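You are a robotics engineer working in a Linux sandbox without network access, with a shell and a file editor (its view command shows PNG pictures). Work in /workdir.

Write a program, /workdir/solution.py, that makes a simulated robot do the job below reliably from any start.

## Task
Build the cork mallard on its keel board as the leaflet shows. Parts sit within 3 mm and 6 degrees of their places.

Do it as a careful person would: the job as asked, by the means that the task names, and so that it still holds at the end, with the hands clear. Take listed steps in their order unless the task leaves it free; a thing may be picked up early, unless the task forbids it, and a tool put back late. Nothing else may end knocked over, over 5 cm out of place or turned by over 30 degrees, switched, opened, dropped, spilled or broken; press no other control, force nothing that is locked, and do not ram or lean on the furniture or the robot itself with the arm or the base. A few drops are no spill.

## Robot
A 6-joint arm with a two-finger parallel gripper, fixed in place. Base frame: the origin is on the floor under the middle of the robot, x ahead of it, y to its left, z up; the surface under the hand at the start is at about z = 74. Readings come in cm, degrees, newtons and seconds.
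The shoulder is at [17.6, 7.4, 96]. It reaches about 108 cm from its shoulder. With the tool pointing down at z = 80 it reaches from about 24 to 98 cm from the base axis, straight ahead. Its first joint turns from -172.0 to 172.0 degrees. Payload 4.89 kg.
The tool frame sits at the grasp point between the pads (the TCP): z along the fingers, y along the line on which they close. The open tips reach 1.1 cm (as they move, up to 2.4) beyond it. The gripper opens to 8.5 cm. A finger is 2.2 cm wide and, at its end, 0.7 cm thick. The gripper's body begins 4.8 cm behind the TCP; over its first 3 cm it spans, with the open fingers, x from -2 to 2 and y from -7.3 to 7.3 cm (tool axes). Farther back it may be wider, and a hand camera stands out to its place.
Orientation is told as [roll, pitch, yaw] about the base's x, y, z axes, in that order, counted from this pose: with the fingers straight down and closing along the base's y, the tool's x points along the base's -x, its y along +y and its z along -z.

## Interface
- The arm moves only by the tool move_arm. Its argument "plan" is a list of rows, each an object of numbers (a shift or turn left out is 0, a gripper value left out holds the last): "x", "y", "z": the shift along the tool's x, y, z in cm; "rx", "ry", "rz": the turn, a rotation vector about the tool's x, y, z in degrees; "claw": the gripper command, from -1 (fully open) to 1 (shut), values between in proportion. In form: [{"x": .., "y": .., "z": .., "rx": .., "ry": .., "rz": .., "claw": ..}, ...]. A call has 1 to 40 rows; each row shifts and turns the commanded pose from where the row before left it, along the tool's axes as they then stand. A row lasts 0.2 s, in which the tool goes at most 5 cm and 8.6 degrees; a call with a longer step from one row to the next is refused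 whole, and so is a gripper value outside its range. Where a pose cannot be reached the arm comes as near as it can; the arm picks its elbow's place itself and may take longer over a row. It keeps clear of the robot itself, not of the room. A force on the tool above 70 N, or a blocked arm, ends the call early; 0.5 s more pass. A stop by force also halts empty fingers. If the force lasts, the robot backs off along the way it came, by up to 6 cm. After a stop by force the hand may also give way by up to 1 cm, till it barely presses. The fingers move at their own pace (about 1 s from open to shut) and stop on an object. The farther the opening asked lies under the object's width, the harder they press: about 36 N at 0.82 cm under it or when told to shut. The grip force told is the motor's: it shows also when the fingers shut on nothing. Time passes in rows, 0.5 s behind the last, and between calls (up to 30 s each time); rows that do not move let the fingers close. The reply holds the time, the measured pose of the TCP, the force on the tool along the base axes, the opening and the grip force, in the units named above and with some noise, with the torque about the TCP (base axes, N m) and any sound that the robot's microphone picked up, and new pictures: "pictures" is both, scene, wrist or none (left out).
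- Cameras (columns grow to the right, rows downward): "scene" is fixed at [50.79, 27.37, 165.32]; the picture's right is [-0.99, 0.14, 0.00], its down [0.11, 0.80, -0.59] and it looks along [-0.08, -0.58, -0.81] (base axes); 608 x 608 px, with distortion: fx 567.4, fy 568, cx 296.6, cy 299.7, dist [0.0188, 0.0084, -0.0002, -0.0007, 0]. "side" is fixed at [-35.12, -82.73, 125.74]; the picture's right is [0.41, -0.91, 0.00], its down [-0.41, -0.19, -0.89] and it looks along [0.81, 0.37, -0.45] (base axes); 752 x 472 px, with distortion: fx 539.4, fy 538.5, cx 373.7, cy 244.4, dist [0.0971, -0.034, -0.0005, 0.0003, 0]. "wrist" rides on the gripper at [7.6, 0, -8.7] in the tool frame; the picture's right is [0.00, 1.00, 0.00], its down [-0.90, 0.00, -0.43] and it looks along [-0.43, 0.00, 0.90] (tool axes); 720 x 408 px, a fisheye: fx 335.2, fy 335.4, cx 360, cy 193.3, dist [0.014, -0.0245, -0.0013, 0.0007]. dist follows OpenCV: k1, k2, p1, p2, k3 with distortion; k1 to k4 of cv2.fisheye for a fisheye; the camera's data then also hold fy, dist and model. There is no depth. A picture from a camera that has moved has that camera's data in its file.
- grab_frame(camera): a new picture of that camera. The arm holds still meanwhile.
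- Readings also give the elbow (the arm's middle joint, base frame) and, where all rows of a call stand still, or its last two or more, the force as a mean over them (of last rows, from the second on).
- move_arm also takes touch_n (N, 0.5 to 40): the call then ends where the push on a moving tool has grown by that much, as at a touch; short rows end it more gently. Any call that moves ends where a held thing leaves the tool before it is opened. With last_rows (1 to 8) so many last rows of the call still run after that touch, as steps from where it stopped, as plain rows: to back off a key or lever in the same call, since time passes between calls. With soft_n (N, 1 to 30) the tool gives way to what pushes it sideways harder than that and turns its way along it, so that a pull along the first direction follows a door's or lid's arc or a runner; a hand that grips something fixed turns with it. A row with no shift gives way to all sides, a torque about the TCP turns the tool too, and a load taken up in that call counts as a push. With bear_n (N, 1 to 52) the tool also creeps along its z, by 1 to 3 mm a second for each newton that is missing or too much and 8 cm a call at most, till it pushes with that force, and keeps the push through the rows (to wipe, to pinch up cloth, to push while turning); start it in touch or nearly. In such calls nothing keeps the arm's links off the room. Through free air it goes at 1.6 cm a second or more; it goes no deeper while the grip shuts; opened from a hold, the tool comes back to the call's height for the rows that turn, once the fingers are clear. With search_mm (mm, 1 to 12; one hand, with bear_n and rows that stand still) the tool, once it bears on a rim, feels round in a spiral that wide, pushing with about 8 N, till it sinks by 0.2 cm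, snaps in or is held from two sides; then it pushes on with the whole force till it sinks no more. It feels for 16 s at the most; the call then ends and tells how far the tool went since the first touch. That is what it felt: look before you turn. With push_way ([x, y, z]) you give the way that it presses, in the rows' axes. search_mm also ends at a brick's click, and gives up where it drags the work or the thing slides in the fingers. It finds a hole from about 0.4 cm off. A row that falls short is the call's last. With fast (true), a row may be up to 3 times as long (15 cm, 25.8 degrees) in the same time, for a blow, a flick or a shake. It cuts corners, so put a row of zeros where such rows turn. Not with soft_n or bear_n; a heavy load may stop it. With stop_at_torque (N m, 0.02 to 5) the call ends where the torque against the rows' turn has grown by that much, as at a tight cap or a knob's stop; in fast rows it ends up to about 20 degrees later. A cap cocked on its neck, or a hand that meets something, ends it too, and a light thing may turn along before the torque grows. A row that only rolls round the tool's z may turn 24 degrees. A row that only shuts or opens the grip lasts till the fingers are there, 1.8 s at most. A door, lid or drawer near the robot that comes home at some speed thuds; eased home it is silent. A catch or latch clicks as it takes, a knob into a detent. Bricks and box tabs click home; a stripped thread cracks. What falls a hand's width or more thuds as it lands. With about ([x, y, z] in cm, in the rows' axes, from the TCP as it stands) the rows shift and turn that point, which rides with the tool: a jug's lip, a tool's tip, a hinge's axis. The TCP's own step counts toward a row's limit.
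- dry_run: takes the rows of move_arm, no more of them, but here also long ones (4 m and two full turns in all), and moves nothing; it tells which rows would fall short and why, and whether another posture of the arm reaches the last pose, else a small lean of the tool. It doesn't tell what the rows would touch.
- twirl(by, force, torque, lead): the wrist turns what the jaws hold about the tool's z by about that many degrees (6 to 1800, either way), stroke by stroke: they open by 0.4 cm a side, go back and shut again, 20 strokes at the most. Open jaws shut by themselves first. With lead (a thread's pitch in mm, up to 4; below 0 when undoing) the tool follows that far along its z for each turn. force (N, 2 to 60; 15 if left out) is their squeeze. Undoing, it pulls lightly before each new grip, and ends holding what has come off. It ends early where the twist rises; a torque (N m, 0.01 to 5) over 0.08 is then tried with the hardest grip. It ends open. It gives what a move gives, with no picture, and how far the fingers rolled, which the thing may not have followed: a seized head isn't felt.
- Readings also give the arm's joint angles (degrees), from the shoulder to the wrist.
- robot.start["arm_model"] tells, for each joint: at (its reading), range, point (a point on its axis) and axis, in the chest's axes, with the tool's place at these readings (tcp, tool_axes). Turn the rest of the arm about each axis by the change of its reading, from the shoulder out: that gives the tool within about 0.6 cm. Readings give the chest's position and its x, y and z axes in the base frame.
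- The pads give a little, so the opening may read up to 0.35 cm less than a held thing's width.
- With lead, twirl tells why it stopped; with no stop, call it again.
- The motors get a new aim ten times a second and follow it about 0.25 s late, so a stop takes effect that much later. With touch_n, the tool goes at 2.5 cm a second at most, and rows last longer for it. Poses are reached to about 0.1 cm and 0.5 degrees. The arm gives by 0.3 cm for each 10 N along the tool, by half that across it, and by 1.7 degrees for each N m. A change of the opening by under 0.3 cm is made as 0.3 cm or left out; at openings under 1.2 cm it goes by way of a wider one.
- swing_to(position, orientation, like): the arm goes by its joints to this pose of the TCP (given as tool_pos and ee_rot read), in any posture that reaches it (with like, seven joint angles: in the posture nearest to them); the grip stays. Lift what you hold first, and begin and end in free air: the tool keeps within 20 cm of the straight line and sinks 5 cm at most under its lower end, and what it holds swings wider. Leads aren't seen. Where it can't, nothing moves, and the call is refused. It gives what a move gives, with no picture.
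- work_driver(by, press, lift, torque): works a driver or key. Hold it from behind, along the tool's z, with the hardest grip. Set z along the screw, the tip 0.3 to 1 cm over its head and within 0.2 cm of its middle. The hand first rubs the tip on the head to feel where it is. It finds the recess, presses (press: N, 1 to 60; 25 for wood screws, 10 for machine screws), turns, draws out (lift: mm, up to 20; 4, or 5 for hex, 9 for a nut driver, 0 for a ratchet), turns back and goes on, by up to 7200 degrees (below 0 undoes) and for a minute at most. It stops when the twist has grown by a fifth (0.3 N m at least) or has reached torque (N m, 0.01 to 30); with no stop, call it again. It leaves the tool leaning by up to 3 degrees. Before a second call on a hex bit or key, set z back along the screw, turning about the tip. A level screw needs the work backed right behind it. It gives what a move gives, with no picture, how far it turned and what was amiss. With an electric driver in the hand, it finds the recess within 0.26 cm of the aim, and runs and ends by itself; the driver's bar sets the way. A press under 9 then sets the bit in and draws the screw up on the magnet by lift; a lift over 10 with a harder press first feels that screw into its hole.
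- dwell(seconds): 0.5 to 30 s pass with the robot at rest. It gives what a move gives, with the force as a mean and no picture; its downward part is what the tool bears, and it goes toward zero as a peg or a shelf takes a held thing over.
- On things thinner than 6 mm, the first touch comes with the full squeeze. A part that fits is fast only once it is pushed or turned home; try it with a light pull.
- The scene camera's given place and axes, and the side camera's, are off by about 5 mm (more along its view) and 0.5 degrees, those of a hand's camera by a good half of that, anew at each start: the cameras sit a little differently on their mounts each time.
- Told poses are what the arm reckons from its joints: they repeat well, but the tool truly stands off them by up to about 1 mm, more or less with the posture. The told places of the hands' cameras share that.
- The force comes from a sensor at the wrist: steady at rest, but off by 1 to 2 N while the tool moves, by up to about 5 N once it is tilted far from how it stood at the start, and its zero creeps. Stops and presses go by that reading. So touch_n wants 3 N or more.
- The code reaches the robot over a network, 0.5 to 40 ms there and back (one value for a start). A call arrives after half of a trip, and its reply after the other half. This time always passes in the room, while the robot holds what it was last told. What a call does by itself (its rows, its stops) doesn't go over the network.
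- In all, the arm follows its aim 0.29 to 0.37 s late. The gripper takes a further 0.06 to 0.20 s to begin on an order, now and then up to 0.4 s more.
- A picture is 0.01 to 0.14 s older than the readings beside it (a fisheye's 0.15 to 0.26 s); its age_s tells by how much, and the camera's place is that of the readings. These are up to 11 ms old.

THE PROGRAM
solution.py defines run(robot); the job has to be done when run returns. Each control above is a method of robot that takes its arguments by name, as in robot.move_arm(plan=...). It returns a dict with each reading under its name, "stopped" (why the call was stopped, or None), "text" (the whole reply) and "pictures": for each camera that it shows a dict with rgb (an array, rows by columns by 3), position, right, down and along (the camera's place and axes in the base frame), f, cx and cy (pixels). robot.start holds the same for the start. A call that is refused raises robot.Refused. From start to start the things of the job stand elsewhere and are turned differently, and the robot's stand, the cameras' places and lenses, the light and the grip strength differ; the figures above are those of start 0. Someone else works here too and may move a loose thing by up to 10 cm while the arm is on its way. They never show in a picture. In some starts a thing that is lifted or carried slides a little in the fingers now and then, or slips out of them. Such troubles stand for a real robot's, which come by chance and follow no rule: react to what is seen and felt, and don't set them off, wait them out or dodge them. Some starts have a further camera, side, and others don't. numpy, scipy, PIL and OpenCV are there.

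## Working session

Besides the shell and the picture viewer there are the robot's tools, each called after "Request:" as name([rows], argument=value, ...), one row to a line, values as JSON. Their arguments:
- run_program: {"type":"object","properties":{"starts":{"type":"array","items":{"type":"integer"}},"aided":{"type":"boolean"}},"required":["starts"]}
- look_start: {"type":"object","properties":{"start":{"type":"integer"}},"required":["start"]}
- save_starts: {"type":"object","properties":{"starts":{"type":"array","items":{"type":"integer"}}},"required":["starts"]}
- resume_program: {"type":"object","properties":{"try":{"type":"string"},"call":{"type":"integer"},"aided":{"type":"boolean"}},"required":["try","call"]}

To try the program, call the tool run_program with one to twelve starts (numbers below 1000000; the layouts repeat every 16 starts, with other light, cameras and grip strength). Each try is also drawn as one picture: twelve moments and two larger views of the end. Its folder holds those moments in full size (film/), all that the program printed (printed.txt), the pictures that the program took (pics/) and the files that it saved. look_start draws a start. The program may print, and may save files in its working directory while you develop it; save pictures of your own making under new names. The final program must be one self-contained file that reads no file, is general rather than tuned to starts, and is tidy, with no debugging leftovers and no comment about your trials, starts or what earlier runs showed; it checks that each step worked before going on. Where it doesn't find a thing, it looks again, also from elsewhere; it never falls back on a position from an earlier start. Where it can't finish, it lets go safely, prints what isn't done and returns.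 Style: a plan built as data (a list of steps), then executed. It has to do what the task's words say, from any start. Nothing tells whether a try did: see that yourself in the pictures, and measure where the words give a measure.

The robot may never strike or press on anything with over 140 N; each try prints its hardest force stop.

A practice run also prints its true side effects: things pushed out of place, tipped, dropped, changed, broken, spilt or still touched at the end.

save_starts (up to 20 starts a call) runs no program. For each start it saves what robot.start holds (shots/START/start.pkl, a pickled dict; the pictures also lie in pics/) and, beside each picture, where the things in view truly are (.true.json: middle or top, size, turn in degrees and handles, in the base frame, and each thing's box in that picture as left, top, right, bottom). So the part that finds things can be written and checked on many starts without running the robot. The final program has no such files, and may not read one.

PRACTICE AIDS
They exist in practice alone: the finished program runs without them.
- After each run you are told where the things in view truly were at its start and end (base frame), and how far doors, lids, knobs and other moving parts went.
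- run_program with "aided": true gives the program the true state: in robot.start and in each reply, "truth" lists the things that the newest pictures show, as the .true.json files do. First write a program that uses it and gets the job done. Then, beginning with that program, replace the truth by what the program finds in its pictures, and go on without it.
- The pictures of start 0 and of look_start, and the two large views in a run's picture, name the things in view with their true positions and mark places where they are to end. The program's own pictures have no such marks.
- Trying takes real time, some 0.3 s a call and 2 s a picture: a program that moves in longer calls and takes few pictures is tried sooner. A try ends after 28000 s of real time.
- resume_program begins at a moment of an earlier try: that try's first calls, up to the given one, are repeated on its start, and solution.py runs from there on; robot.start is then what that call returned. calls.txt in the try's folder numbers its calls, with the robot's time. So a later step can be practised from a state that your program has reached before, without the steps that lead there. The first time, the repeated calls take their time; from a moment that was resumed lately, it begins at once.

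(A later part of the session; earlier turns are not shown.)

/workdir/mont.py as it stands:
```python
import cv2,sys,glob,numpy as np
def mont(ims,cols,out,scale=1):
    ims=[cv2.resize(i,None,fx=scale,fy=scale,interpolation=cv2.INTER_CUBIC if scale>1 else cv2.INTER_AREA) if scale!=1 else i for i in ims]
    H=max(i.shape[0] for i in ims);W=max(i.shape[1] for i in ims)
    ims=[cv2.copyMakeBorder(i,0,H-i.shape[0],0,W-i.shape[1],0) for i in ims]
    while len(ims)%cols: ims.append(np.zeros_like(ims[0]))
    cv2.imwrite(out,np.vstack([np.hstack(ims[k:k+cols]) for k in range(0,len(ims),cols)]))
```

```bash
cd /workdir && cat src/e_arm.py src/f_bench.py src/g_plan.py
```

```text
# ---------------------------------------------------------------- the arm

def tool_pose(reading):
    result = pose(reading["tool_pos"])
    result[:3, :3] = Rotation.from_euler("xyz", reading["ee_rot"], degrees=True).as_matrix() @ DOWN[:3, :3]
    return result


class Arm:
    """Knows the arm's build, keeps track of its commanded pose ('aim') and turns poses into rows."""

    def __init__(self, robot):
        self.robot = robot
        model = robot.start["arm_model"]
        chest = np.asarray(robot.start["chest position"], float)
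        points, axes = np.asarray(model["point"]) + chest, np.asarray(model["axis"])
        self.base = points[0]
        self.upper_arm, self.forearm = (norm(np.cross(points[b] - points[a], axes[1])) for a, b in ((1, 3), (3, 4)))
        self.offset = (points[6] - points[0]) @ axes[1]
        self.link = abs((points[6] - points[5]) @ axes[5])
        self.hand = (model["tcp"] + chest - points[5]) @ axes[6]
        self.roll_limit = model["range"][6][1] - 4
        self.claw = 1 - 2 * min(robot.start["gripper_width"] / FULL_OPENING, 1)
        self.read(robot.start)
        self.aim = self.tool

    def read(self, reading):
        self.reading = reading
        self.tool = tool_pose(reading)
        self.opening = reading["gripper_width"]
        self.force = np.asarray(reading.get("mean force", reading["contact_force"]), float)

    def posture(self, tool):
        """For a tool pose: the wrist (from the base), the first joint's angle, the elbow's axis and the wrist's link."""
        wrist = tool[:3, 3] - self.hand * tool[:3, 2] - self.base
        swing = np.arctan2(wrist[1], wrist[0]) - np.arcsin(min(self.offset / np.hypot(*wrist[:2]), 1))
        axis = np.array([-np.sin(swing), np.cos(swing), 0])
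        return wrist, np.degrees(swing), axis, unit(np.cross(axis, tool[:3, 2]))

    def spare(self, tool):
        """How much reach is left."""
        wrist, _, axis, link = self.posture(tool)
        return self.upper_arm + self.forearm - norm(np.cross(wrist + self.link * link, axis))

    def roll(self, tool):
        """The last joint's angle."""
        link = self.posture(tool)[3]
        return np.degrees(np.arctan2(-link @ tool[:3, 1], link @ tool[:3, 0]))

    def reaches(self, tool):
        return self.spare(tool) > 0.6 and abs(self.roll(tool)) < self.roll_limit

    def inward(self, tool, distance):
        return shifted(tool, distance * unit((self.base - tool[:3, 3]) * (1, 1, 0)))

    def within_reach(self, tool):
        """The pose, drawn toward the base as far as needed."""
        for _ in range(40):
            if self.spare(tool) > 0.6:
                break
            tool = self.inward(tool, 1)
        return tool

    def balls(self, tool):
        """The middles and radii of balls that hold the wrist and the forearm."""
        wrist, _, axis, link = self.posture(tool)
        bend = wrist + self.link * link
        end = bend - (bend @ axis) * axis
        cosine = min((end @ end + self.forearm ** 2 - self.upper_arm ** 2) / (2 * norm(end) * self.forearm), 1)
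        to_elbow = np.cross(unit(end), axis) * np.sqrt(1 - cosine ** 2) - unit(end) * cosine
        middles = [wrist, bend, (bend + end) / 2] + [end + length * to_elbow for length in (0, 8, 16, 24, 32)]
        return self.base + middles, np.array([7.3] * 4 + [6.2] * 4)

    def heading(self, tool):
        """The tool's heading, counted so that the last joint stays in its range between any two, and its lean."""
        lean = turn_between(-EZ, tool[:3, 2])
        rough = self.posture(tool)[1] - self.roll(tool)
        return rough + wrap(yaw_of(pose(turn=-lean) @ tool @ DOWN) - rough), lean

    def between(self, first, last, step):
        """Poses on the straight way from the first (left out) to the last, a row apart."""
        start, end = (np.hstack([tool[:3, 3], *self.heading(tool)]) for tool in (first, last))
        change = end - start
        count = int(np.ceil(max(norm(change[:3]) / step, (abs(change[3]) + norm(change[4:])) / 8.2, 1e-3)))
        rows = np.linspace(start, end, count + 1)[1:]
        return list(pose(rows[:, :3], rows[:, 4:]) @ spins(rows[:, 3]) @ DOWN)

    def follow(self, poses, **options):
        """Go through the poses, a row each; False if the arm was stopped on the way."""
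        for first in range(0, len(poses), 40):
            path = [self.aim] + poses[first:first + 40]
            steps = [inverse(before) @ after for before, after in zip(path, path[1:])]
            rows = [dict(zip(("x", "y", "z", "rx", "ry", "rz", "claw"),
                             np.round([*step[:3, 3], *turn_of(step), self.claw], 5).tolist())) for step in steps]
            self.read(self.robot.move_arm(plan=rows, **options))
            self.aim = path[-1]
            if self.reading["stopped"]:
                self.aim = self.tool
                if "row's line" in self.reading["stopped"]:
                    way = unit(path[-1][:3, 3] - path[0][:3, 3])
                    nearest = min(path, key=lambda tool: norm(tool[:3, 3] - self.tool[:3, 3]))
                    self.aim = shifted(nearest, way * ((self.tool[:3, 3] - nearest[:3, 3]) @ way))
                return False
        return True

    def move(self, *targets, step=4.5, **options):
        """Go straight to each target in turn, halting at each; False if the arm was stopped on the way."""
        poses = []
        for first, last in zip((self.aim,) + targets, targets):
            poses += self.between(first, last, step) + [last]
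        return self.follow(poses, **options)

    def trim(self):
        """In free air, take the commanded pose to lie within the arm's usual error of the measured one."""
        shift, turn = self.tool[:3, 3] - self.aim[:3, 3], turn_of(self.tool @ inverse(self.aim))
        aim = pose(turn=turn - np.clip(turn, -0.45, 0.45)) @ self.aim
        aim[:3, 3] = self.aim[:3, 3] + shift - np.clip(shift, -0.12, 0.12)
        self.aim = aim

    def rest(self, **options):
        self.follow([self.aim] * 2, **options)

    def set_opening(self, opening):
        claw = float(np.clip(1 - 2 * opening / FULL_OPENING, -1, 1))
        if claw != self.claw:
            self.claw = claw
            self.rest()

    def view(self):
        """A new picture of the hand camera."""
        self.rest(pictures="wrist")
        return View(self.reading["pictures"]["wrist"], self.tool, self.opening)


# ---------------------------------------------------------------- what is on the table, and the room it leaves

TABLE_Z = 74.0
TRAVEL_HEIGHT = 7.5  # clears the tallest loose part
FAR = 3.0  # gaps wider than this count as this


class Load(NamedTuple):
    """A part in the fingers: its pose in the tool frame, and its width between them."""
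    part: Thing
    hold: np.ndarray
    width: float


class Bench:
    """What is known to be on the table."""

    def __init__(self, kinds):
        self.top = TABLE_Z
        self.cells = None
        self.wanted = list(kinds)
        self.leaflet, self.built, self.loose = [], [], []

    @property
    def standing(self):
        return self.leaflet + self.built

    def latest(self, kind):
        return [thing for thing in self.built if thing.kind is kind][-1]

    def points(self, but=None):
        return np.concatenate([np.zeros((0, 3))] + [apply(thing.place, thing.kind.shape.skin)
                                                    for thing in self.standing + self.loose if thing is not but])

    def levels(self, cells):
        """The heights at which a fallen part may lie within those cells: on the table, or on other things."""
        points = np.concatenate([apply(thing.place, thing.kind.shape.skin) for thing in self.built + self.loose])
        return [(self.top, cells)] + [(z, cells & (distances_from(cells_of(points[points[:, 2] > z - 0.8])) < 3))
                                      for z in np.arange(self.top + 1.4, points[:, 2].max() + 0.8, 1.4)]

    def take_in(self, finds):
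        """Note the best finds of loose parts; a part that wasn't seen stays listed where it was."""
        taken = []
        for thing in sorted(finds, key=lambda find: -find.quality) + self.loose:
            alike = sum(other.kind is thing.kind for other in taken)
            if alike < self.wanted.count(thing.kind) and not any(overlap(thing, other) for other in taken):
                taken.append(thing)
        self.loose = taken

    def add_to_duck(self, part):
        self.loose = [thing for thing in self.loose if thing is not part]
        self.wanted.remove(part.kind)
        self.built.append(part)


def overlap(first, second):
    """Whether two finds take up the same room."""
    def share_within(one, other):
        points = apply(inverse(other.place) @ one.place, one.kind.shape.skin[::10])
        inside = np.any([solid.holds(points, 0.3) for solid in other.kind.shape.solids], 0)
        return np.mean(inside & ~other.kind.shape.hollow.holds(points) if other.kind.shape.hollow else inside)

    return norm(first.middle - second.middle) < 20 and max(share_within(first, second), share_within(second, first)) > 0.35


def gap_to_boxes(boxes, points):
    points = points[((points > boxes[:, 0].min(0) - FAR) & (points < boxes[:, 1].max(0) + FAR)).all(1)]
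    outside = np.maximum(np.maximum(boxes[:, :1] - points, points - boxes[:, 1:]), 0)
    return np.sqrt(np.sum(outside ** 2, -1).min(initial=FAR ** 2))


def lowest_of_hand(tools, opening):
    """The height of the hand's lowest corner, for one tool pose or many."""
    corners = np.concatenate([block(*box) for box in [*hand_blocks(opening), *HAND_REAR]])
    return apply_each(tools, corners)[..., 2].min(-1)


class Room:
    """Measures how much room the arm and its load have, among all things but the given one."""

    def __init__(self, arm, bench, but=None):
        self.arm, self.top, self.points = arm, bench.top, bench.points(but)
        self.tree = KDTree(self.points)

    def gap(self, tool, opening, load=None):
        """The least distance to other things; for the wrist and forearm, to the table too."""
        middles, radii = self.arm.balls(tool)
        gaps = [(np.minimum(self.tree.query(middles, distance_upper_bound=12)[0], middles[:, 2] - self.top) - radii).min(),
                gap_to_boxes(np.concatenate([hand_blocks(opening), HAND_REAR]), apply(inverse(tool), self.points))]
        if load:
            shape = load.part.kind.shape
            gaps.append(gap_to_boxes(np.array([(shape.low, shape.high)]), apply(inverse(tool @ load.hold), self.points)))
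        return min(gaps)

    def height(self, tool, opening, load=None):
        """How far the hand and its load are above the table."""
        lowest = lowest_of_hand(tool, opening)
        if load:
            lowest = min(lowest, apply(tool @ load.hold, load.part.kind.shape.corners)[:, 2].min())
        return lowest - self.top

    def route(self, start, target, opening, load, step):
        """Stops on a clear way to the target: up, across over the loose parts, and down."""
        arm = self.arm

        def along(stops):
            return [tool for first, last in zip(stops, stops[1:]) for tool in arm.between(first, last, step)]

        def least_gap(poses, enough):
            return min([enough] + [self.gap(tool, opening, load) if arm.spare(tool) > 0.3 else -1 for tool in poses])

        if norm(start[:3, 3] - target[:3, 3]) < 12 and least_gap(along([start, target])[:-1], 1.2) >= 1.2:
            return [target]
        best, best_merit = None, -np.inf
        for lift, draw in sorted(itertools.product(range(0, 30, 2), (0, 10, 20)), key=sum):
            first, last = (arm.within_reach(shifted(end, EZ * max(TRAVEL_HEIGHT + lift - self.height(end, opening, load), 0)))
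                           for end in (start, target))
            stops = [first, arm.inward(first, draw), arm.inward(last, draw), last] if draw else [first, last]
            crossing = along(stops)[:-1]
            merit = least_gap(crossing, 1.6) + 3 * least_gap(along([start, first])[:-1] + along([last, target])[:-1], 0.3)
            merit += min([0] + [self.height(tool, opening, load) - 4 for tool in crossing])
            if merit > best_merit + 0.05:
                best, best_merit = stops + [target], merit
            if merit > 2.45:
                break
        return best


# ---------------------------------------------------------------- the plan

class Step(NamedTuple):
    """Fit a part: its seat on an earlier part, the way it goes there, and its holes, each with the distance from
    the seat at which it meets its pin."""
    kind: Kind
    onto: Kind
    seat: tuple
    way: np.ndarray
    holes: list


def onto_pins(kind, x, z, *pins):
    return Step(kind, KEEL, (x, 0, z), -EZ, [((pin_x - x, 0, 0), top - z) for pin_x, top in pins])


POST, DOWEL = (POST_X, POST_TOP), (DOWEL_X, DOWEL_TOP)
PLAN = [
    onto_pins(WEIGHT, PEG_XS[0], 0, (PEG_XS[0], PEG_TOP)),
    onto_pins(WEIGHT, PEG_XS[1], 0, (PEG_XS[1], PEG_TOP)),
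    onto_pins(TAN_RING, 0, 0, POST, DOWEL),
    onto_pins(DARK_RING, 0, 1.75, POST, DOWEL),
    onto_pins(NOTCHED_RING, 0, 3.48, POST, DOWEL),
    onto_pins(TAIL, DOWEL_X, 4.18, DOWEL),
    onto_pins(BACK, 0, 5.17, POST),
    onto_pins(COLLAR, POST_X, 6.05, POST),
    onto_pins(HEAD, POST_X, 6.96, POST),
    Step(BILL, HEAD, (3.42, 0, 2.57), -EX, [((-1.5, 0, 0.876), 1.5)]),
]
```

```bash
cd /workdir && cat src/h_build.py; cat old/proto.py; cat load.py
```

```text
# ---------------------------------------------------------------- choosing grips and places to set things down

GRIP_PLAY = 1.6  # how much wider than a part the fingers open to take it
APPROACH = 4.0
MOST_LEAN = 56.0


class Grasp(NamedTuple):
    tool: np.ndarray
    load: Load
    cost: float


class Landing(NamedTuple):
    """How to let go of a part over the origin: the tool's pose, and how the part will then lie."""
    tool: np.ndarray
    place: np.ndarray
    cost: float


def grasps_of(part, grips, pitches, rolls, table):
    """The ways to take the part that keep the hand off the table, the most natural first."""
    turn, pitch, roll, slide, share = np.array(list(itertools.product(
        part.kind.turns, pitches, rolls, (0, -0.5, 0.5), (1, 0.6)))).T
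    found = []
    for number, grip in enumerate(grips):
        reach = np.column_stack([slide, 0 * slide, share * grip.depth - tip_reach(grip.width)])
        tools = part.place @ spins(turn) @ grip.frame @ spins(pitch, EY) @ spins(roll, EX) @ pose(reach)
        lean = angle_between(tools[:, :3, 2], -EZ)
        costs = lean / 15 + np.abs(pitch) / 30 + np.abs(roll) / 4 + 3 * np.abs(slide) + 3 * (1 - share)
        costs += 4 * np.abs(tools[:, 2, 1]) + (number >= len(part.kind.grips))
        usable = lean < MOST_LEAN
        for opening in (grip.width, grip.width + GRIP_PLAY):
            usable[usable] = lowest_of_hand(tools[usable], opening) > table + 0.12
        found += [Grasp(tool, Load(part, hold, grip.width), cost) for tool, hold, cost
                  in zip(tools[usable], inverse(tools[usable]) @ part.place, costs[usable])]
    return sorted(found, key=lambda grasp: grasp.cost)


def landings_of(load):
    """The ways to set the load down upright, or at least more upright than it lay, the best first."""
    kind, tool = load.part.kind, inverse(load.hold)
    found = []
    for down in [-EZ, *kind.topples]:
        tilt = angle_between(down, -EZ)
        if tilt > max(load.part.tilt - 25, 1):
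            continue
        toward_tool = turn_between(down, tool[:3, 2])
        for slant in np.unique(np.minimum(np.array([0, 0.5, 1]) * kind.rights_from, norm(toward_tool))):
            held = kind.lying_on(apply(pose(turn=slant * unit(toward_tool)), down)) @ tool
            drop = max(0.15 - lowest_of_hand(held, load.width + 1), 0)
            lean = norm(toward_tool) - slant
            if lean < MOST_LEAN and drop < 0.8:
                found.append(Landing(shifted(held, drop * EZ), kind.lying_on(down),
                                     lean / 15 + slant / 15 + 3 * drop + tilt / 15))
    return sorted(found, key=lambda landing: landing.cost)


def cheapest(options, full_cost):
    """Of options sorted by their own cost, the one whose full cost is least; None if that is endless for all."""
    best, least = None, np.inf
    for option in options:
        if option.cost >= least:
            break
        cost = full_cost(option)
        if cost < least:
            best, least = option, cost
    return best


def crowding(gap, least):
    """The cost of having only that much room."""
    return np.inf if gap < least else 4 * max(0.7 - gap, 0)


# ---------------------------------------------------------------- doing the work

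class Trouble(Exception):
    """A try at a step went wrong, and the step begins again."""


class Builder:
    TRIES = 9
    SURVEY_HEIGHT = 32.0
    # Places to look from (ahead, to the left, heading), counted from the keel board as seen from the base.
    SURVEYS = [[(-10, 25, -12), (-10, 0, 0), (-10, -25, 12)], [(4, -30, 70), (2, 0, 150), (4, 30, -70), (-24, 0, 0)]]
    # Small sideways shifts to try in turn where a hole doesn't take its pin.
    NUDGES = [(0, 0), (-0.13, 0), (0, 0.13), (0, -0.13), (0.13, 0), (-0.17, 0.17), (0.17, -0.17), (-0.17, -0.17),
              (0.17, 0.17)]

    def __init__(self, robot, plan):
        self.robot = robot
        self.arm = Arm(robot)
        self.bench = Bench(step.kind for step in plan)
        self.mount = np.zeros(6)
        self.load = None

    # ---- moving

    def room(self):
        return Room(self.arm, self.bench, self.load and self.load.part)

    def move(self, *targets, **options):
        """As Arm.move, and watching that the load stays in the fingers."""
        arrived = self.arm.move(*targets, **options)
        self.watch_load()
        return arrived

    def watch_load(self):
        stop = self.arm.reading["stopped"] or ""
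        if self.load and (self.arm.opening < self.load.width / 2 or "left the tool" in stop):
            part, self.load = self.load.part, None
            part.place = pose((*self.arm.tool[:2, 3], self.bench.top)) @ part.kind.lying_on(-EZ)
            part.quality = 0.0
            raise Trouble("it slipped from the fingers")

    def travel(self, target):
        step = 3.0 if self.load else 4.5
        if not self.move(*self.room().route(self.arm.aim, target, self.arm.opening, self.load, step), step=step):
            raise Trouble("the arm was stopped on its way")
        self.arm.trim()

    def withdraw(self, distance):
        """Draw the hand back along its fingers."""
        self.move(self.arm.within_reach(backed_off(self.arm.aim, distance)), step=2.0)

    def turning(self, first, last):
        """The cost of turning the hand from one pose to the other."""
        return abs(self.arm.heading(first)[0] - self.arm.heading(last)[0]) / 360

    # ---- looking

    def look_from(self, tool):
        self.travel(tool)
        self.arm.set_opening(FULL_OPENING)
        return self.arm.view()

    def can_look_from(self, tool, room):
        return self.arm.reaches(tool) and room.gap(tool, FULL_OPENING) > 1.2 and room.height(tool, FULL_OPENING) > 3

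    def look_round(self, point, distance, count):
        """Views of a point from up to 'count' sides."""
        room, views = self.room(), []
        sideways = unit(np.cross(point - self.arm.base, EZ))
        tools = [pose(point, lean * sideways) @ hand_at(0, 0, distance + farther, heading)
                 for farther in (0, 5, 10) for lean in (0, 15, 30, 45) for heading in range(0, 360, 30)]
        costs = np.repeat(np.add.outer([0, 1.5, 3], [0, 1, 2, 3]), 12)
        for _ in range(count):
            for number in np.argsort(costs + [self.turning(self.arm.aim, tool) for tool in tools]):
                eye = apply(tools[number], HAND_CAMERA)
                hidden = any(solid.covers(apply(inverse(thing.place), eye), apply(inverse(thing.place), [point]))[0]
                             and not solid.holds(apply(inverse(thing.place), [point]), 0.5)[0]
                             for thing in self.bench.standing for solid in thing.kind.shape.solids)
                if (not hidden and all(norm(eye - view.told[:3, 3]) > 10 for view in views)
                        and self.can_look_from(tools[number], room)):
                    views.append(self.look_from(tools[number]))
                    break
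        return views

    def survey(self, centre, spots):
        """Views of the whole table from above everything on it."""
        outward = np.degrees(np.arctan2(centre[1], centre[0]))
        frame = flat(*centre[:2], self.bench.top + self.SURVEY_HEIGHT, outward)
        tools = [self.arm.within_reach(frame @ hand_at(x, y, 0, heading)) for x, y, heading in spots]
        if norm(tools[0][:3, 3] - self.arm.aim[:3, 3]) > norm(tools[-1][:3, 3] - self.arm.aim[:3, 3]):
            tools.reverse()
        return [self.look_from(tool) for tool in tools if self.arm.reaches(tool)]

    def finder(self, views):
        return Finder(views, self.mount, self.bench.standing)

    def take_stock(self, finder, fallen=()):
        """Note the upright parts that the views show, and the given finds of a fallen one."""
        level = [(self.bench.top, distances_from(self.bench.cells) < 8)]
        finds = [thing for kind in dict.fromkeys(self.bench.wanted) for thing in finder.search(kind, level)]
        self.bench.take_in([thing for thing in [*finds, *fallen] if thing.quality > 0.35])

    # ---- getting the bearings

    def place_leaflet(self, finder, cells, guesses=()):
        finds = finder.search(LEAFLET, [(self.bench.top + LEAFLET.shape.low[2], distances_from(cells) < 20)], most=4)
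        finds += [finder.refine(LEAFLET, guess.place, (2, 2, 0, 0, 0, 3), (24, 16, 8, 4, 2)) for guess in guesses]
        best = max(finds, key=lambda thing: thing.quality, default=None)
        if best and best.quality > 0.4 and not any(norm(guess.place[:3, 3] - best.place[:3, 3]) > 6 for guess in guesses):
            self.bench.leaflet = [Thing(STAND, best.place)]

    def seek_keel(self, finder, cells):
        finds = finder.search(KEEL, [(self.bench.top + KEEL_HEIGHT + KEEL.shape.low[2], cells)])
        return finds[0].place if finds and finds[0].quality > 0.3 else None

    def stand_keel(self, place):
        self.bench.built = [Thing(CRADLE, place), Thing(KEEL, place)]
        self.bench.top = place[2, 3] - KEEL_HEIGHT

    def get_bearings(self):
        """Find the table, the leaflet, the keel board and the parts."""
        bench = self.bench
        finder = Finder([View(self.robot.grab_frame(camera="scene")["pictures"]["scene"])], self.mount)
        cells = finder.table_cells(bench.top)
        self.place_leaflet(finder, cells)
        keel = self.seek_keel(finder, cells)
        centre = keel[:3, 3] if keel is not None else MAP[cells].mean(0) if cells.any() else self.arm.aim[:3, 3]
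        self.move(shifted(self.arm.aim, EZ * max(bench.top + self.SURVEY_HEIGHT - self.arm.aim[2, 3], 0)))
        views = []
        for spots in self.SURVEYS:
            views += self.survey(centre, spots)
            finder = Finder(views, self.mount)
            bench.cells = finder.table_cells(bench.top)
            keel = self.seek_keel(finder, bench.cells)
            if keel is not None:
                break
        else:
            raise Trouble("the keel board wasn't found")
        self.stand_keel(keel)
        self.place_leaflet(finder, bench.cells, bench.leaflet)
        views += self.measure_keel(keel)
        self.place_leaflet(Finder(views, self.mount), bench.cells, bench.leaflet)
        self.take_stock(self.finder(views))

    def measure_keel(self, keel):
        """Measure the keel board by sight and by touch, and with it how the hand camera is mounted."""
        arm, views = self.arm, []
        tools = [next((tool for tool in keel @ hand_at(x, 0, z, heading) @ spins((0, 15, -15)) if arm.reaches(tool)), None)
                 for x, z, heading in ((3, 12, 0), (0, 13, 90), (-3, 12, 180), (0, 13, 270))]
        tools = sorted((tool for tool in tools if tool is not None), key=arm.roll)
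        views = [self.look_from(tool) for tool in tools]
        reaches = (16, 10, 6, 4, 3, 2, 2)
        fit = fit_shape(KEEL.shape, keel, views, self.mount, (1, 1, 1, 0, 0, 3), reaches=reaches, mount_spread=0.5)
        if fit.score < 0.6:
            raise Trouble("the keel board wasn't where it was seen")
        self.stand_keel(keel := fit.place)
        heading = min((180, 0), key=lambda turn: not arm.reaches(keel @ hand_at(0, 0, 0, turn)))
        tips = behind_tips(keel @ hand_at(np.mean(PEG_XS), 0, 0, heading), 0)
        self.travel(backed_off(tips, 10))
        arm.set_opening(0)
        self.move(backed_off(tips, 2.5), step=2.0)
        touched = not self.move(backed_off(tips, -1.2), step=0.2, touch_n=4)
        height = arm.tool[2, 3] - tip_reach(arm.opening)
        self.move(backed_off(tips, 3.5))
        self.move(shifted(backed_off(tips, 3.5), -2 * tips[:3, 0] * -1))
        views.append(arm.view())
        if not touched or abs(height - keel[2, 3]) > 1:
            raise Trouble("the keel board wasn't felt where it was seen")
        fit = fit_shape(KEEL.shape, shifted(keel, EZ * (height - keel[2, 3])), views, fit.mount, (1, 1, 0, 0, 0, 3),
                        reaches=reaches, mount_spread=1.0)
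        self.mount = fit.mount
        self.stand_keel(fit.place)
        return views


# ======== prototype
def overlay(name,view,mount,items):
    im=cv2.resize(np.clip(view.rgb,0,255).astype(np.uint8)[:,:,::-1],None,fx=2,fy=2,interpolation=cv2.INTER_CUBIC)
    for shape,place in items:
        m=match_edges(view,view.camera(mount),shape,place,3)
        if m is None: continue
        p=m['pixels']-m['offset'][:,None]*m['outward']
        for q,o,w in zip(p,m['offset'],m['weight']):
            col=(0,0,255) if w<.1 else (0,255,0) if abs(o)<.7 else (255,0,255)
            cv2.circle(im,tuple(np.round(((q+.5)*2-.5)*16).astype(int)),20,col,-1,cv2.LINE_AA,4)
    overlay.n+=1
    cv2.putText(im,f'{overlay.n} {name}',(200,30),0,1,(0,255,255),2)
    cv2.imwrite(f'o{overlay.n:03d}.jpg',im)
overlay.n=0
def P(T): return f'{np.round(T[:3,3],2)} {np.round(turn_of(T),1)}'
def run(robot):
    np.set_printoptions(suppress=True,linewidth=200)
    arm=Arm(robot); print(arm.length,arm.offset,arm.link,arm.hand,arm.joints(arm.tool))
    orig=robot.move_arm
    def logged(**kw):
        o=orig(**kw)
        extra=[l for l in o['text'].split('\n') if l.split(':')[0] not in ('clock','tool_pos','ee_rot','contact_force','ft_torque','gripper_width','finger_force','joint angles','elbow','chest position','chest axes','mean force') and 'joints allow' not in l]
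        print('   ','d',np.round(np.array(o['tool_pos'])-arm.aim[:3,3],2),np.round(turn_of(tool_pose(o)@inverse(arm.aim)),1),len(kw['plan']),{k:v for k,v in kw.items() if k!='plan'},o['clock'],o['tool_pos'],o['ee_rot'],'F',o['contact_force'],'w',o['gripper_width'],o['finger_force'],o['stopped'],[e[:150] for e in extra if 'truth' not in e[:10] and 'pics/' not in e])
        return o
    class R: move_arm=staticmethod(logged)
    arm.robot=R
    truth=robot.start['truth']
    def find(name,k=0):
        t=[t for t in truth if t['name']==name]
        return t[k]
    t=find('keel board'); K=flat(*t['centre'][:2],78.25,t['yaw'])@flat(-.15,0,0)
    def travel(T,z=95,**kw):
        up=arm.aim.copy();up[2,3]=max(z,up[2,3]);ov=T.copy();ov[2,3]=max(z,T[2,3])
        arm.move(up,ov,T,**kw)
    views=[]
    for h,x,z in ((0,3,12),(90,0,13),(-90,0,13),(180,-3,12)):
        T=K@hand_at(x,0,z,h)
        if not arm.reaches(T): T=T@pose(turn=(0,0,15))
        travel(T,90);views.append(arm.view())
    f=fit_shape(KEEL.shape,K,views,np.zeros(6),(1,1,1,0,0,3),(16,10,6,4,3,2,2),mount_spread=(.4,.4,.4,.5,.5,.5))
    print('keel',P(f.place),f.score,f.mount.round(2))
    K=f.place
    arm.move(behind_tips(K@hand_at(-.1,0,10,180),0),opening=0,still=3)
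    arm.move(behind_tips(K@hand_at(-.1,0,2,180),0))
    arm.move(behind_tips(K@hand_at(-.1,0,-1.5,180),0),step=.2,touch_n=4)
    K[2,3]=arm.tool[2,3]-tip_reach(arm.opening)
    arm.move(K@hand_at(-2,0,6,180));views.append(arm.view())
    f=fit_shape(KEEL.shape,K,views,f.mount,(1,1,0,0,0,3),(16,10,6,4,3,2,2),mount_spread=(1,1,1,1,1,1))
    print('keel',P(f.place),f.score,f.mount.round(2))
    K,mount=f.place,f.mount
    for v in views: overlay('keel',v,mount,[(KEEL.shape,K)])
    table=K[2,3]-KEEL_HEIGHT
    built=[(KEEL.shape,K)]
    plan=[(WEIGHT,0,0,(2.4,0,0),PEG_TOP),(WEIGHT,1,0,(-2.6,0,0),PEG_TOP),(TAN_RING,0,-.1,(0,0,0),POST_TOP),(DARK_RING,0,-.1,(0,0,1.8),POST_TOP),(NOTCHED_RING,0,-.1,(0,0,3.55),POST_TOP),
      (TAIL,0,3.15,(-8,0,4.3),DOWEL_TOP),(BACK,0,-.1,(0,0,5.3),POST_TOP),(COLLAR,0,0,(8,0,6.2),POST_TOP),(HEAD,0,-.7,(8,0,7.1),POST_TOP),(BILL,0,-1.3,(11.42,0,9.66),None)]
    truth=[*truth,*[]]
    todo=[(*p,find(p[0].name,p[1]),0) for p in plan]
    def again():
        arm.follow([],opening=8.5);travel(shifted(G,(0,0,12)),90);arm.view()
        c=[u for u in arm.reading['truth'] if u['name']==kind.name and u['centre'][2]<78]
        c.sort(key=lambda u:norm(np.subtract(u['centre'],t['centre'])))
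        print('LOST',c[:1])
        if c and c[0]['tilt']<5 and n<4: todo.insert(0,(kind,k,off,seat,top,c[0],n+1))
    while todo:
        kind,k,off,seat,top,t,n=todo.pop(0)
        print('==',kind.name)
        place=flat(*t['centre'][:2],table,t['yaw'])@flat(off,0,0)
        S=K@pose(seat)
        for g in kind.grips:
            if arm.reaches(place@g.tips@pose((0,0,-10))) and arm.reaches(S@g.tips): break
        else: print('no grip');continue
        wide=g.width+(2 if g.width>3 else 1.6)
        travel(shifted(behind_tips(place@g.tips,g.width),(0,0,6)),opening=8.5);v=arm.view()
        f=fit_shape(kind.shape,place,[v],mount,(1,1,0,0,0,8 if kind is not WEIGHT else 0),(14,8,5,3,2,2))
        overlay(kind.name,v,mount,[(kind.shape,f.place)]);print('table',P(inverse(place)@f.place),f.score)
        place=f.place;G=behind_tips(place@g.tips,g.width)
        if f.score<.5: again();continue
        arm.move(shifted(G,(0,0,3.5)),opening=wide,still=3)
        arm.move(G,step=.5,touch_n=6)
        arm.follow([],opening=0);arm.follow([],still=2)
        hold=inverse(arm.tool)@place
        def in_hand(hold,tag,others=()):
            v=arm.view();tips=arm.tool@pose((0,0,tip_reach(arm.opening)-.5))
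            f=fit_shape(kind.shape,arm.tool@hold,[v],mount,(.3,.1,.05,2,2,3),(8,5,3,2,2),tips,others)
            overlay(kind.name+tag,v,mount,[(kind.shape,f.place)]);print(tag,P(inverse(arm.tool@hold)@f.place),f.score)
            return inverse(arm.tool)@f.place
        hold=in_hand(hold,' gripped')
        way=np.array([0,0,-1.]) if top else -K[:3,0]
        depth=top-seat[2] if top else 1.5
        T=S@inverse(hold)
        hover=shifted(T,-way*(depth+1))
        travel(hover,78.25+8.55+1.5+g.tips[2,3]+2.4,step=3)
        if arm.opening<1: again();continue
        hold=in_hand(hold,' hover')
        T=S@inverse(hold)
        arm.move(shifted(T,-way*(depth+.4)))
        print('err',P(inverse(S)@arm.tool@hold))
        arm.move(shifted(T,way*.6),step=.25,touch_n=8)
        if kind in (HEAD,BILL):
            print('end',P(inverse(S)@arm.tool@hold))
            for _ in range(3): arm.move(shifted(arm.aim,way*.2),still=2);print('push',P(inverse(S)@arm.tool@hold),arm.reading['mean force'])
            arm.move(shifted(arm.aim,-way*.6),still=2)
        print('end',P(inverse(S)@arm.tool@hold))
        hold=in_hand(hold,' seated');print('end',P(inverse(S)@arm.tool@hold))
        arm.follow([],opening=arm.opening+1.0,still=3)
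        arm.move(shifted(arm.aim,(0,0,6)));arm.follow([],opening=8.5)
        v=arm.view();f=fit_shape(kind.shape,S,[v],mount,(.3,.3,.3,1,1,3),(8,5,3,2,2))
        overlay(kind.name+' done',v,mount,[(kind.shape,f.place)]);print('done',P(inverse(S)@f.place),f.score)
        if kind is HEAD: 
            arm.move(K@hand_at(16,0,16,180)@pose(turn=(0,-25,0)));v0=arm.view()
            arm.move(K@hand_at(10,0,17,180));v=arm.view();f=fit_shape(kind.shape,S,[v,v0],mount,(.3,.3,.3,1,1,3),(8,5,3,2,2));overlay('head',v0,mount,[(kind.shape,f.place)])
            overlay(kind.name+' done',v,mount,[(kind.shape,f.place)]);print('done',P(inverse(S)@f.place),f.score)
    arm.move(shifted(arm.aim,(0,0,8)))
import glob,pickle,time,os,sys
os.environ.setdefault('OMP_NUM_THREADS','1');os.environ.setdefault('OPENBLAS_NUM_THREADS','1')
exec(compile(''.join(open(f).read() for f in sorted(glob.glob('/workdir/src/[a-z]_*.py'))),'/workdir/v/all.py','exec'))
open('/workdir/v/all.py','w').write(''.join(open(f).read() for f in sorted(glob.glob('/workdir/src/[a-z]_*.py'))))
from mont import mont
np.set_printoptions(suppress=True,linewidth=220,precision=2)
KINDS={k.name:k for k in (KEEL,WEIGHT,TAN_RING,DARK_RING,NOTCHED_RING,TAIL,BACK,COLLAR,HEAD,BILL,LEAFLET)}
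OFF={'tail board':(3.15,0),'mallard head':(-.7,0),'bill':(-1.3,0),'keel board':(-.15,0),'leaflet':(0,-9.6),'tan cork ring':(-.1,0),'dark cork ring':(-.1,0),'notched cork ring':(-.1,0),'cork back':(-.1,0)}
def true_things(lists):
    T={}
    for l in lists:
        for t in l: T[(t['name'],round(t['centre'][0]/2),round(t['centre'][1]/2))]=t
    out=[]
    for t in T.values():
        th=Thing(KINDS[t['name']],flat(*t['centre'][:2],78.2 if t['name']=='keel board' else 74,t['yaw'])@flat(*OFF.get(t['name'],(0,0)),0))
        if not any(o.kind is th.kind and norm(o.middle-th.middle)<1 for o in out): out.append(th)
    return out
def err(th,T):
    c=[t for t in T if t.kind is th.kind]
    if not c: return (99,0)
    t=min(c,key=lambda t:norm(t.middle-th.middle))
    per=360/len(th.kind.turns) if th.kind is not WEIGHT else 1e-3
    return round(norm(t.middle-th.middle),2),round((yaw_of(th.place)-yaw_of(t.place)+per/2)%per-per/2,1)
def wview(r): return View(r['pictures']['wrist'],tool_pose(r),r['gripper_width'])
def overlay(view,mount,things,S=2,screens=()):
    im=cv2.resize(np.clip(view.rgb,0,255).astype(np.uint8)[:,:,::-1],None,fx=S,fy=S,interpolation=cv2.INTER_CUBIC)
    for t in things:
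        m=match_edges(view,mount,t.kind.shape,t.place,3,screens)
        if m is None: continue
        for q,o,w in zip(m.pixels-m.offset[:,None]*m.outward,m.offset,m.weight):
            col=(0,0,255) if w<.1 else (0,255,0) if abs(o)<.7 else (255,0,255)
            cv2.circle(im,tuple(np.round(((q+.5)*S-.5)*16).astype(int)),int(9*S),col,-1,cv2.LINE_AA,4)
    return im
SHOW=np.array([(160,90,40),(255,0,255),(255,255,255),(170,230,255),(60,160,230),(20,50,110),(0,100,160),(0,0,0),(0,200,0),(0,255,255),(90,90,90)],np.uint8)
def crop(view,mount,thing,things,r=45,S=3,sight=None):
    c=view.pixels(apply(inverse(view.camera(mount)),thing.middle)).astype(int)
    im=overlay(view,mount,things,S);lab=SHOW[view.labels]
    if sight is not None: lab=np.where(sight.ceiling[...,None]>0,lab//2,lab)
    lab=cv2.resize(lab,None,fx=S,fy=S,interpolation=cv2.INTER_NEAREST)
    return [cv2.getRectSubPix(i,(2*r*S,2*r*S),(float(c[0]*S),float(c[1]*S))) for i in (im,lab)]
```

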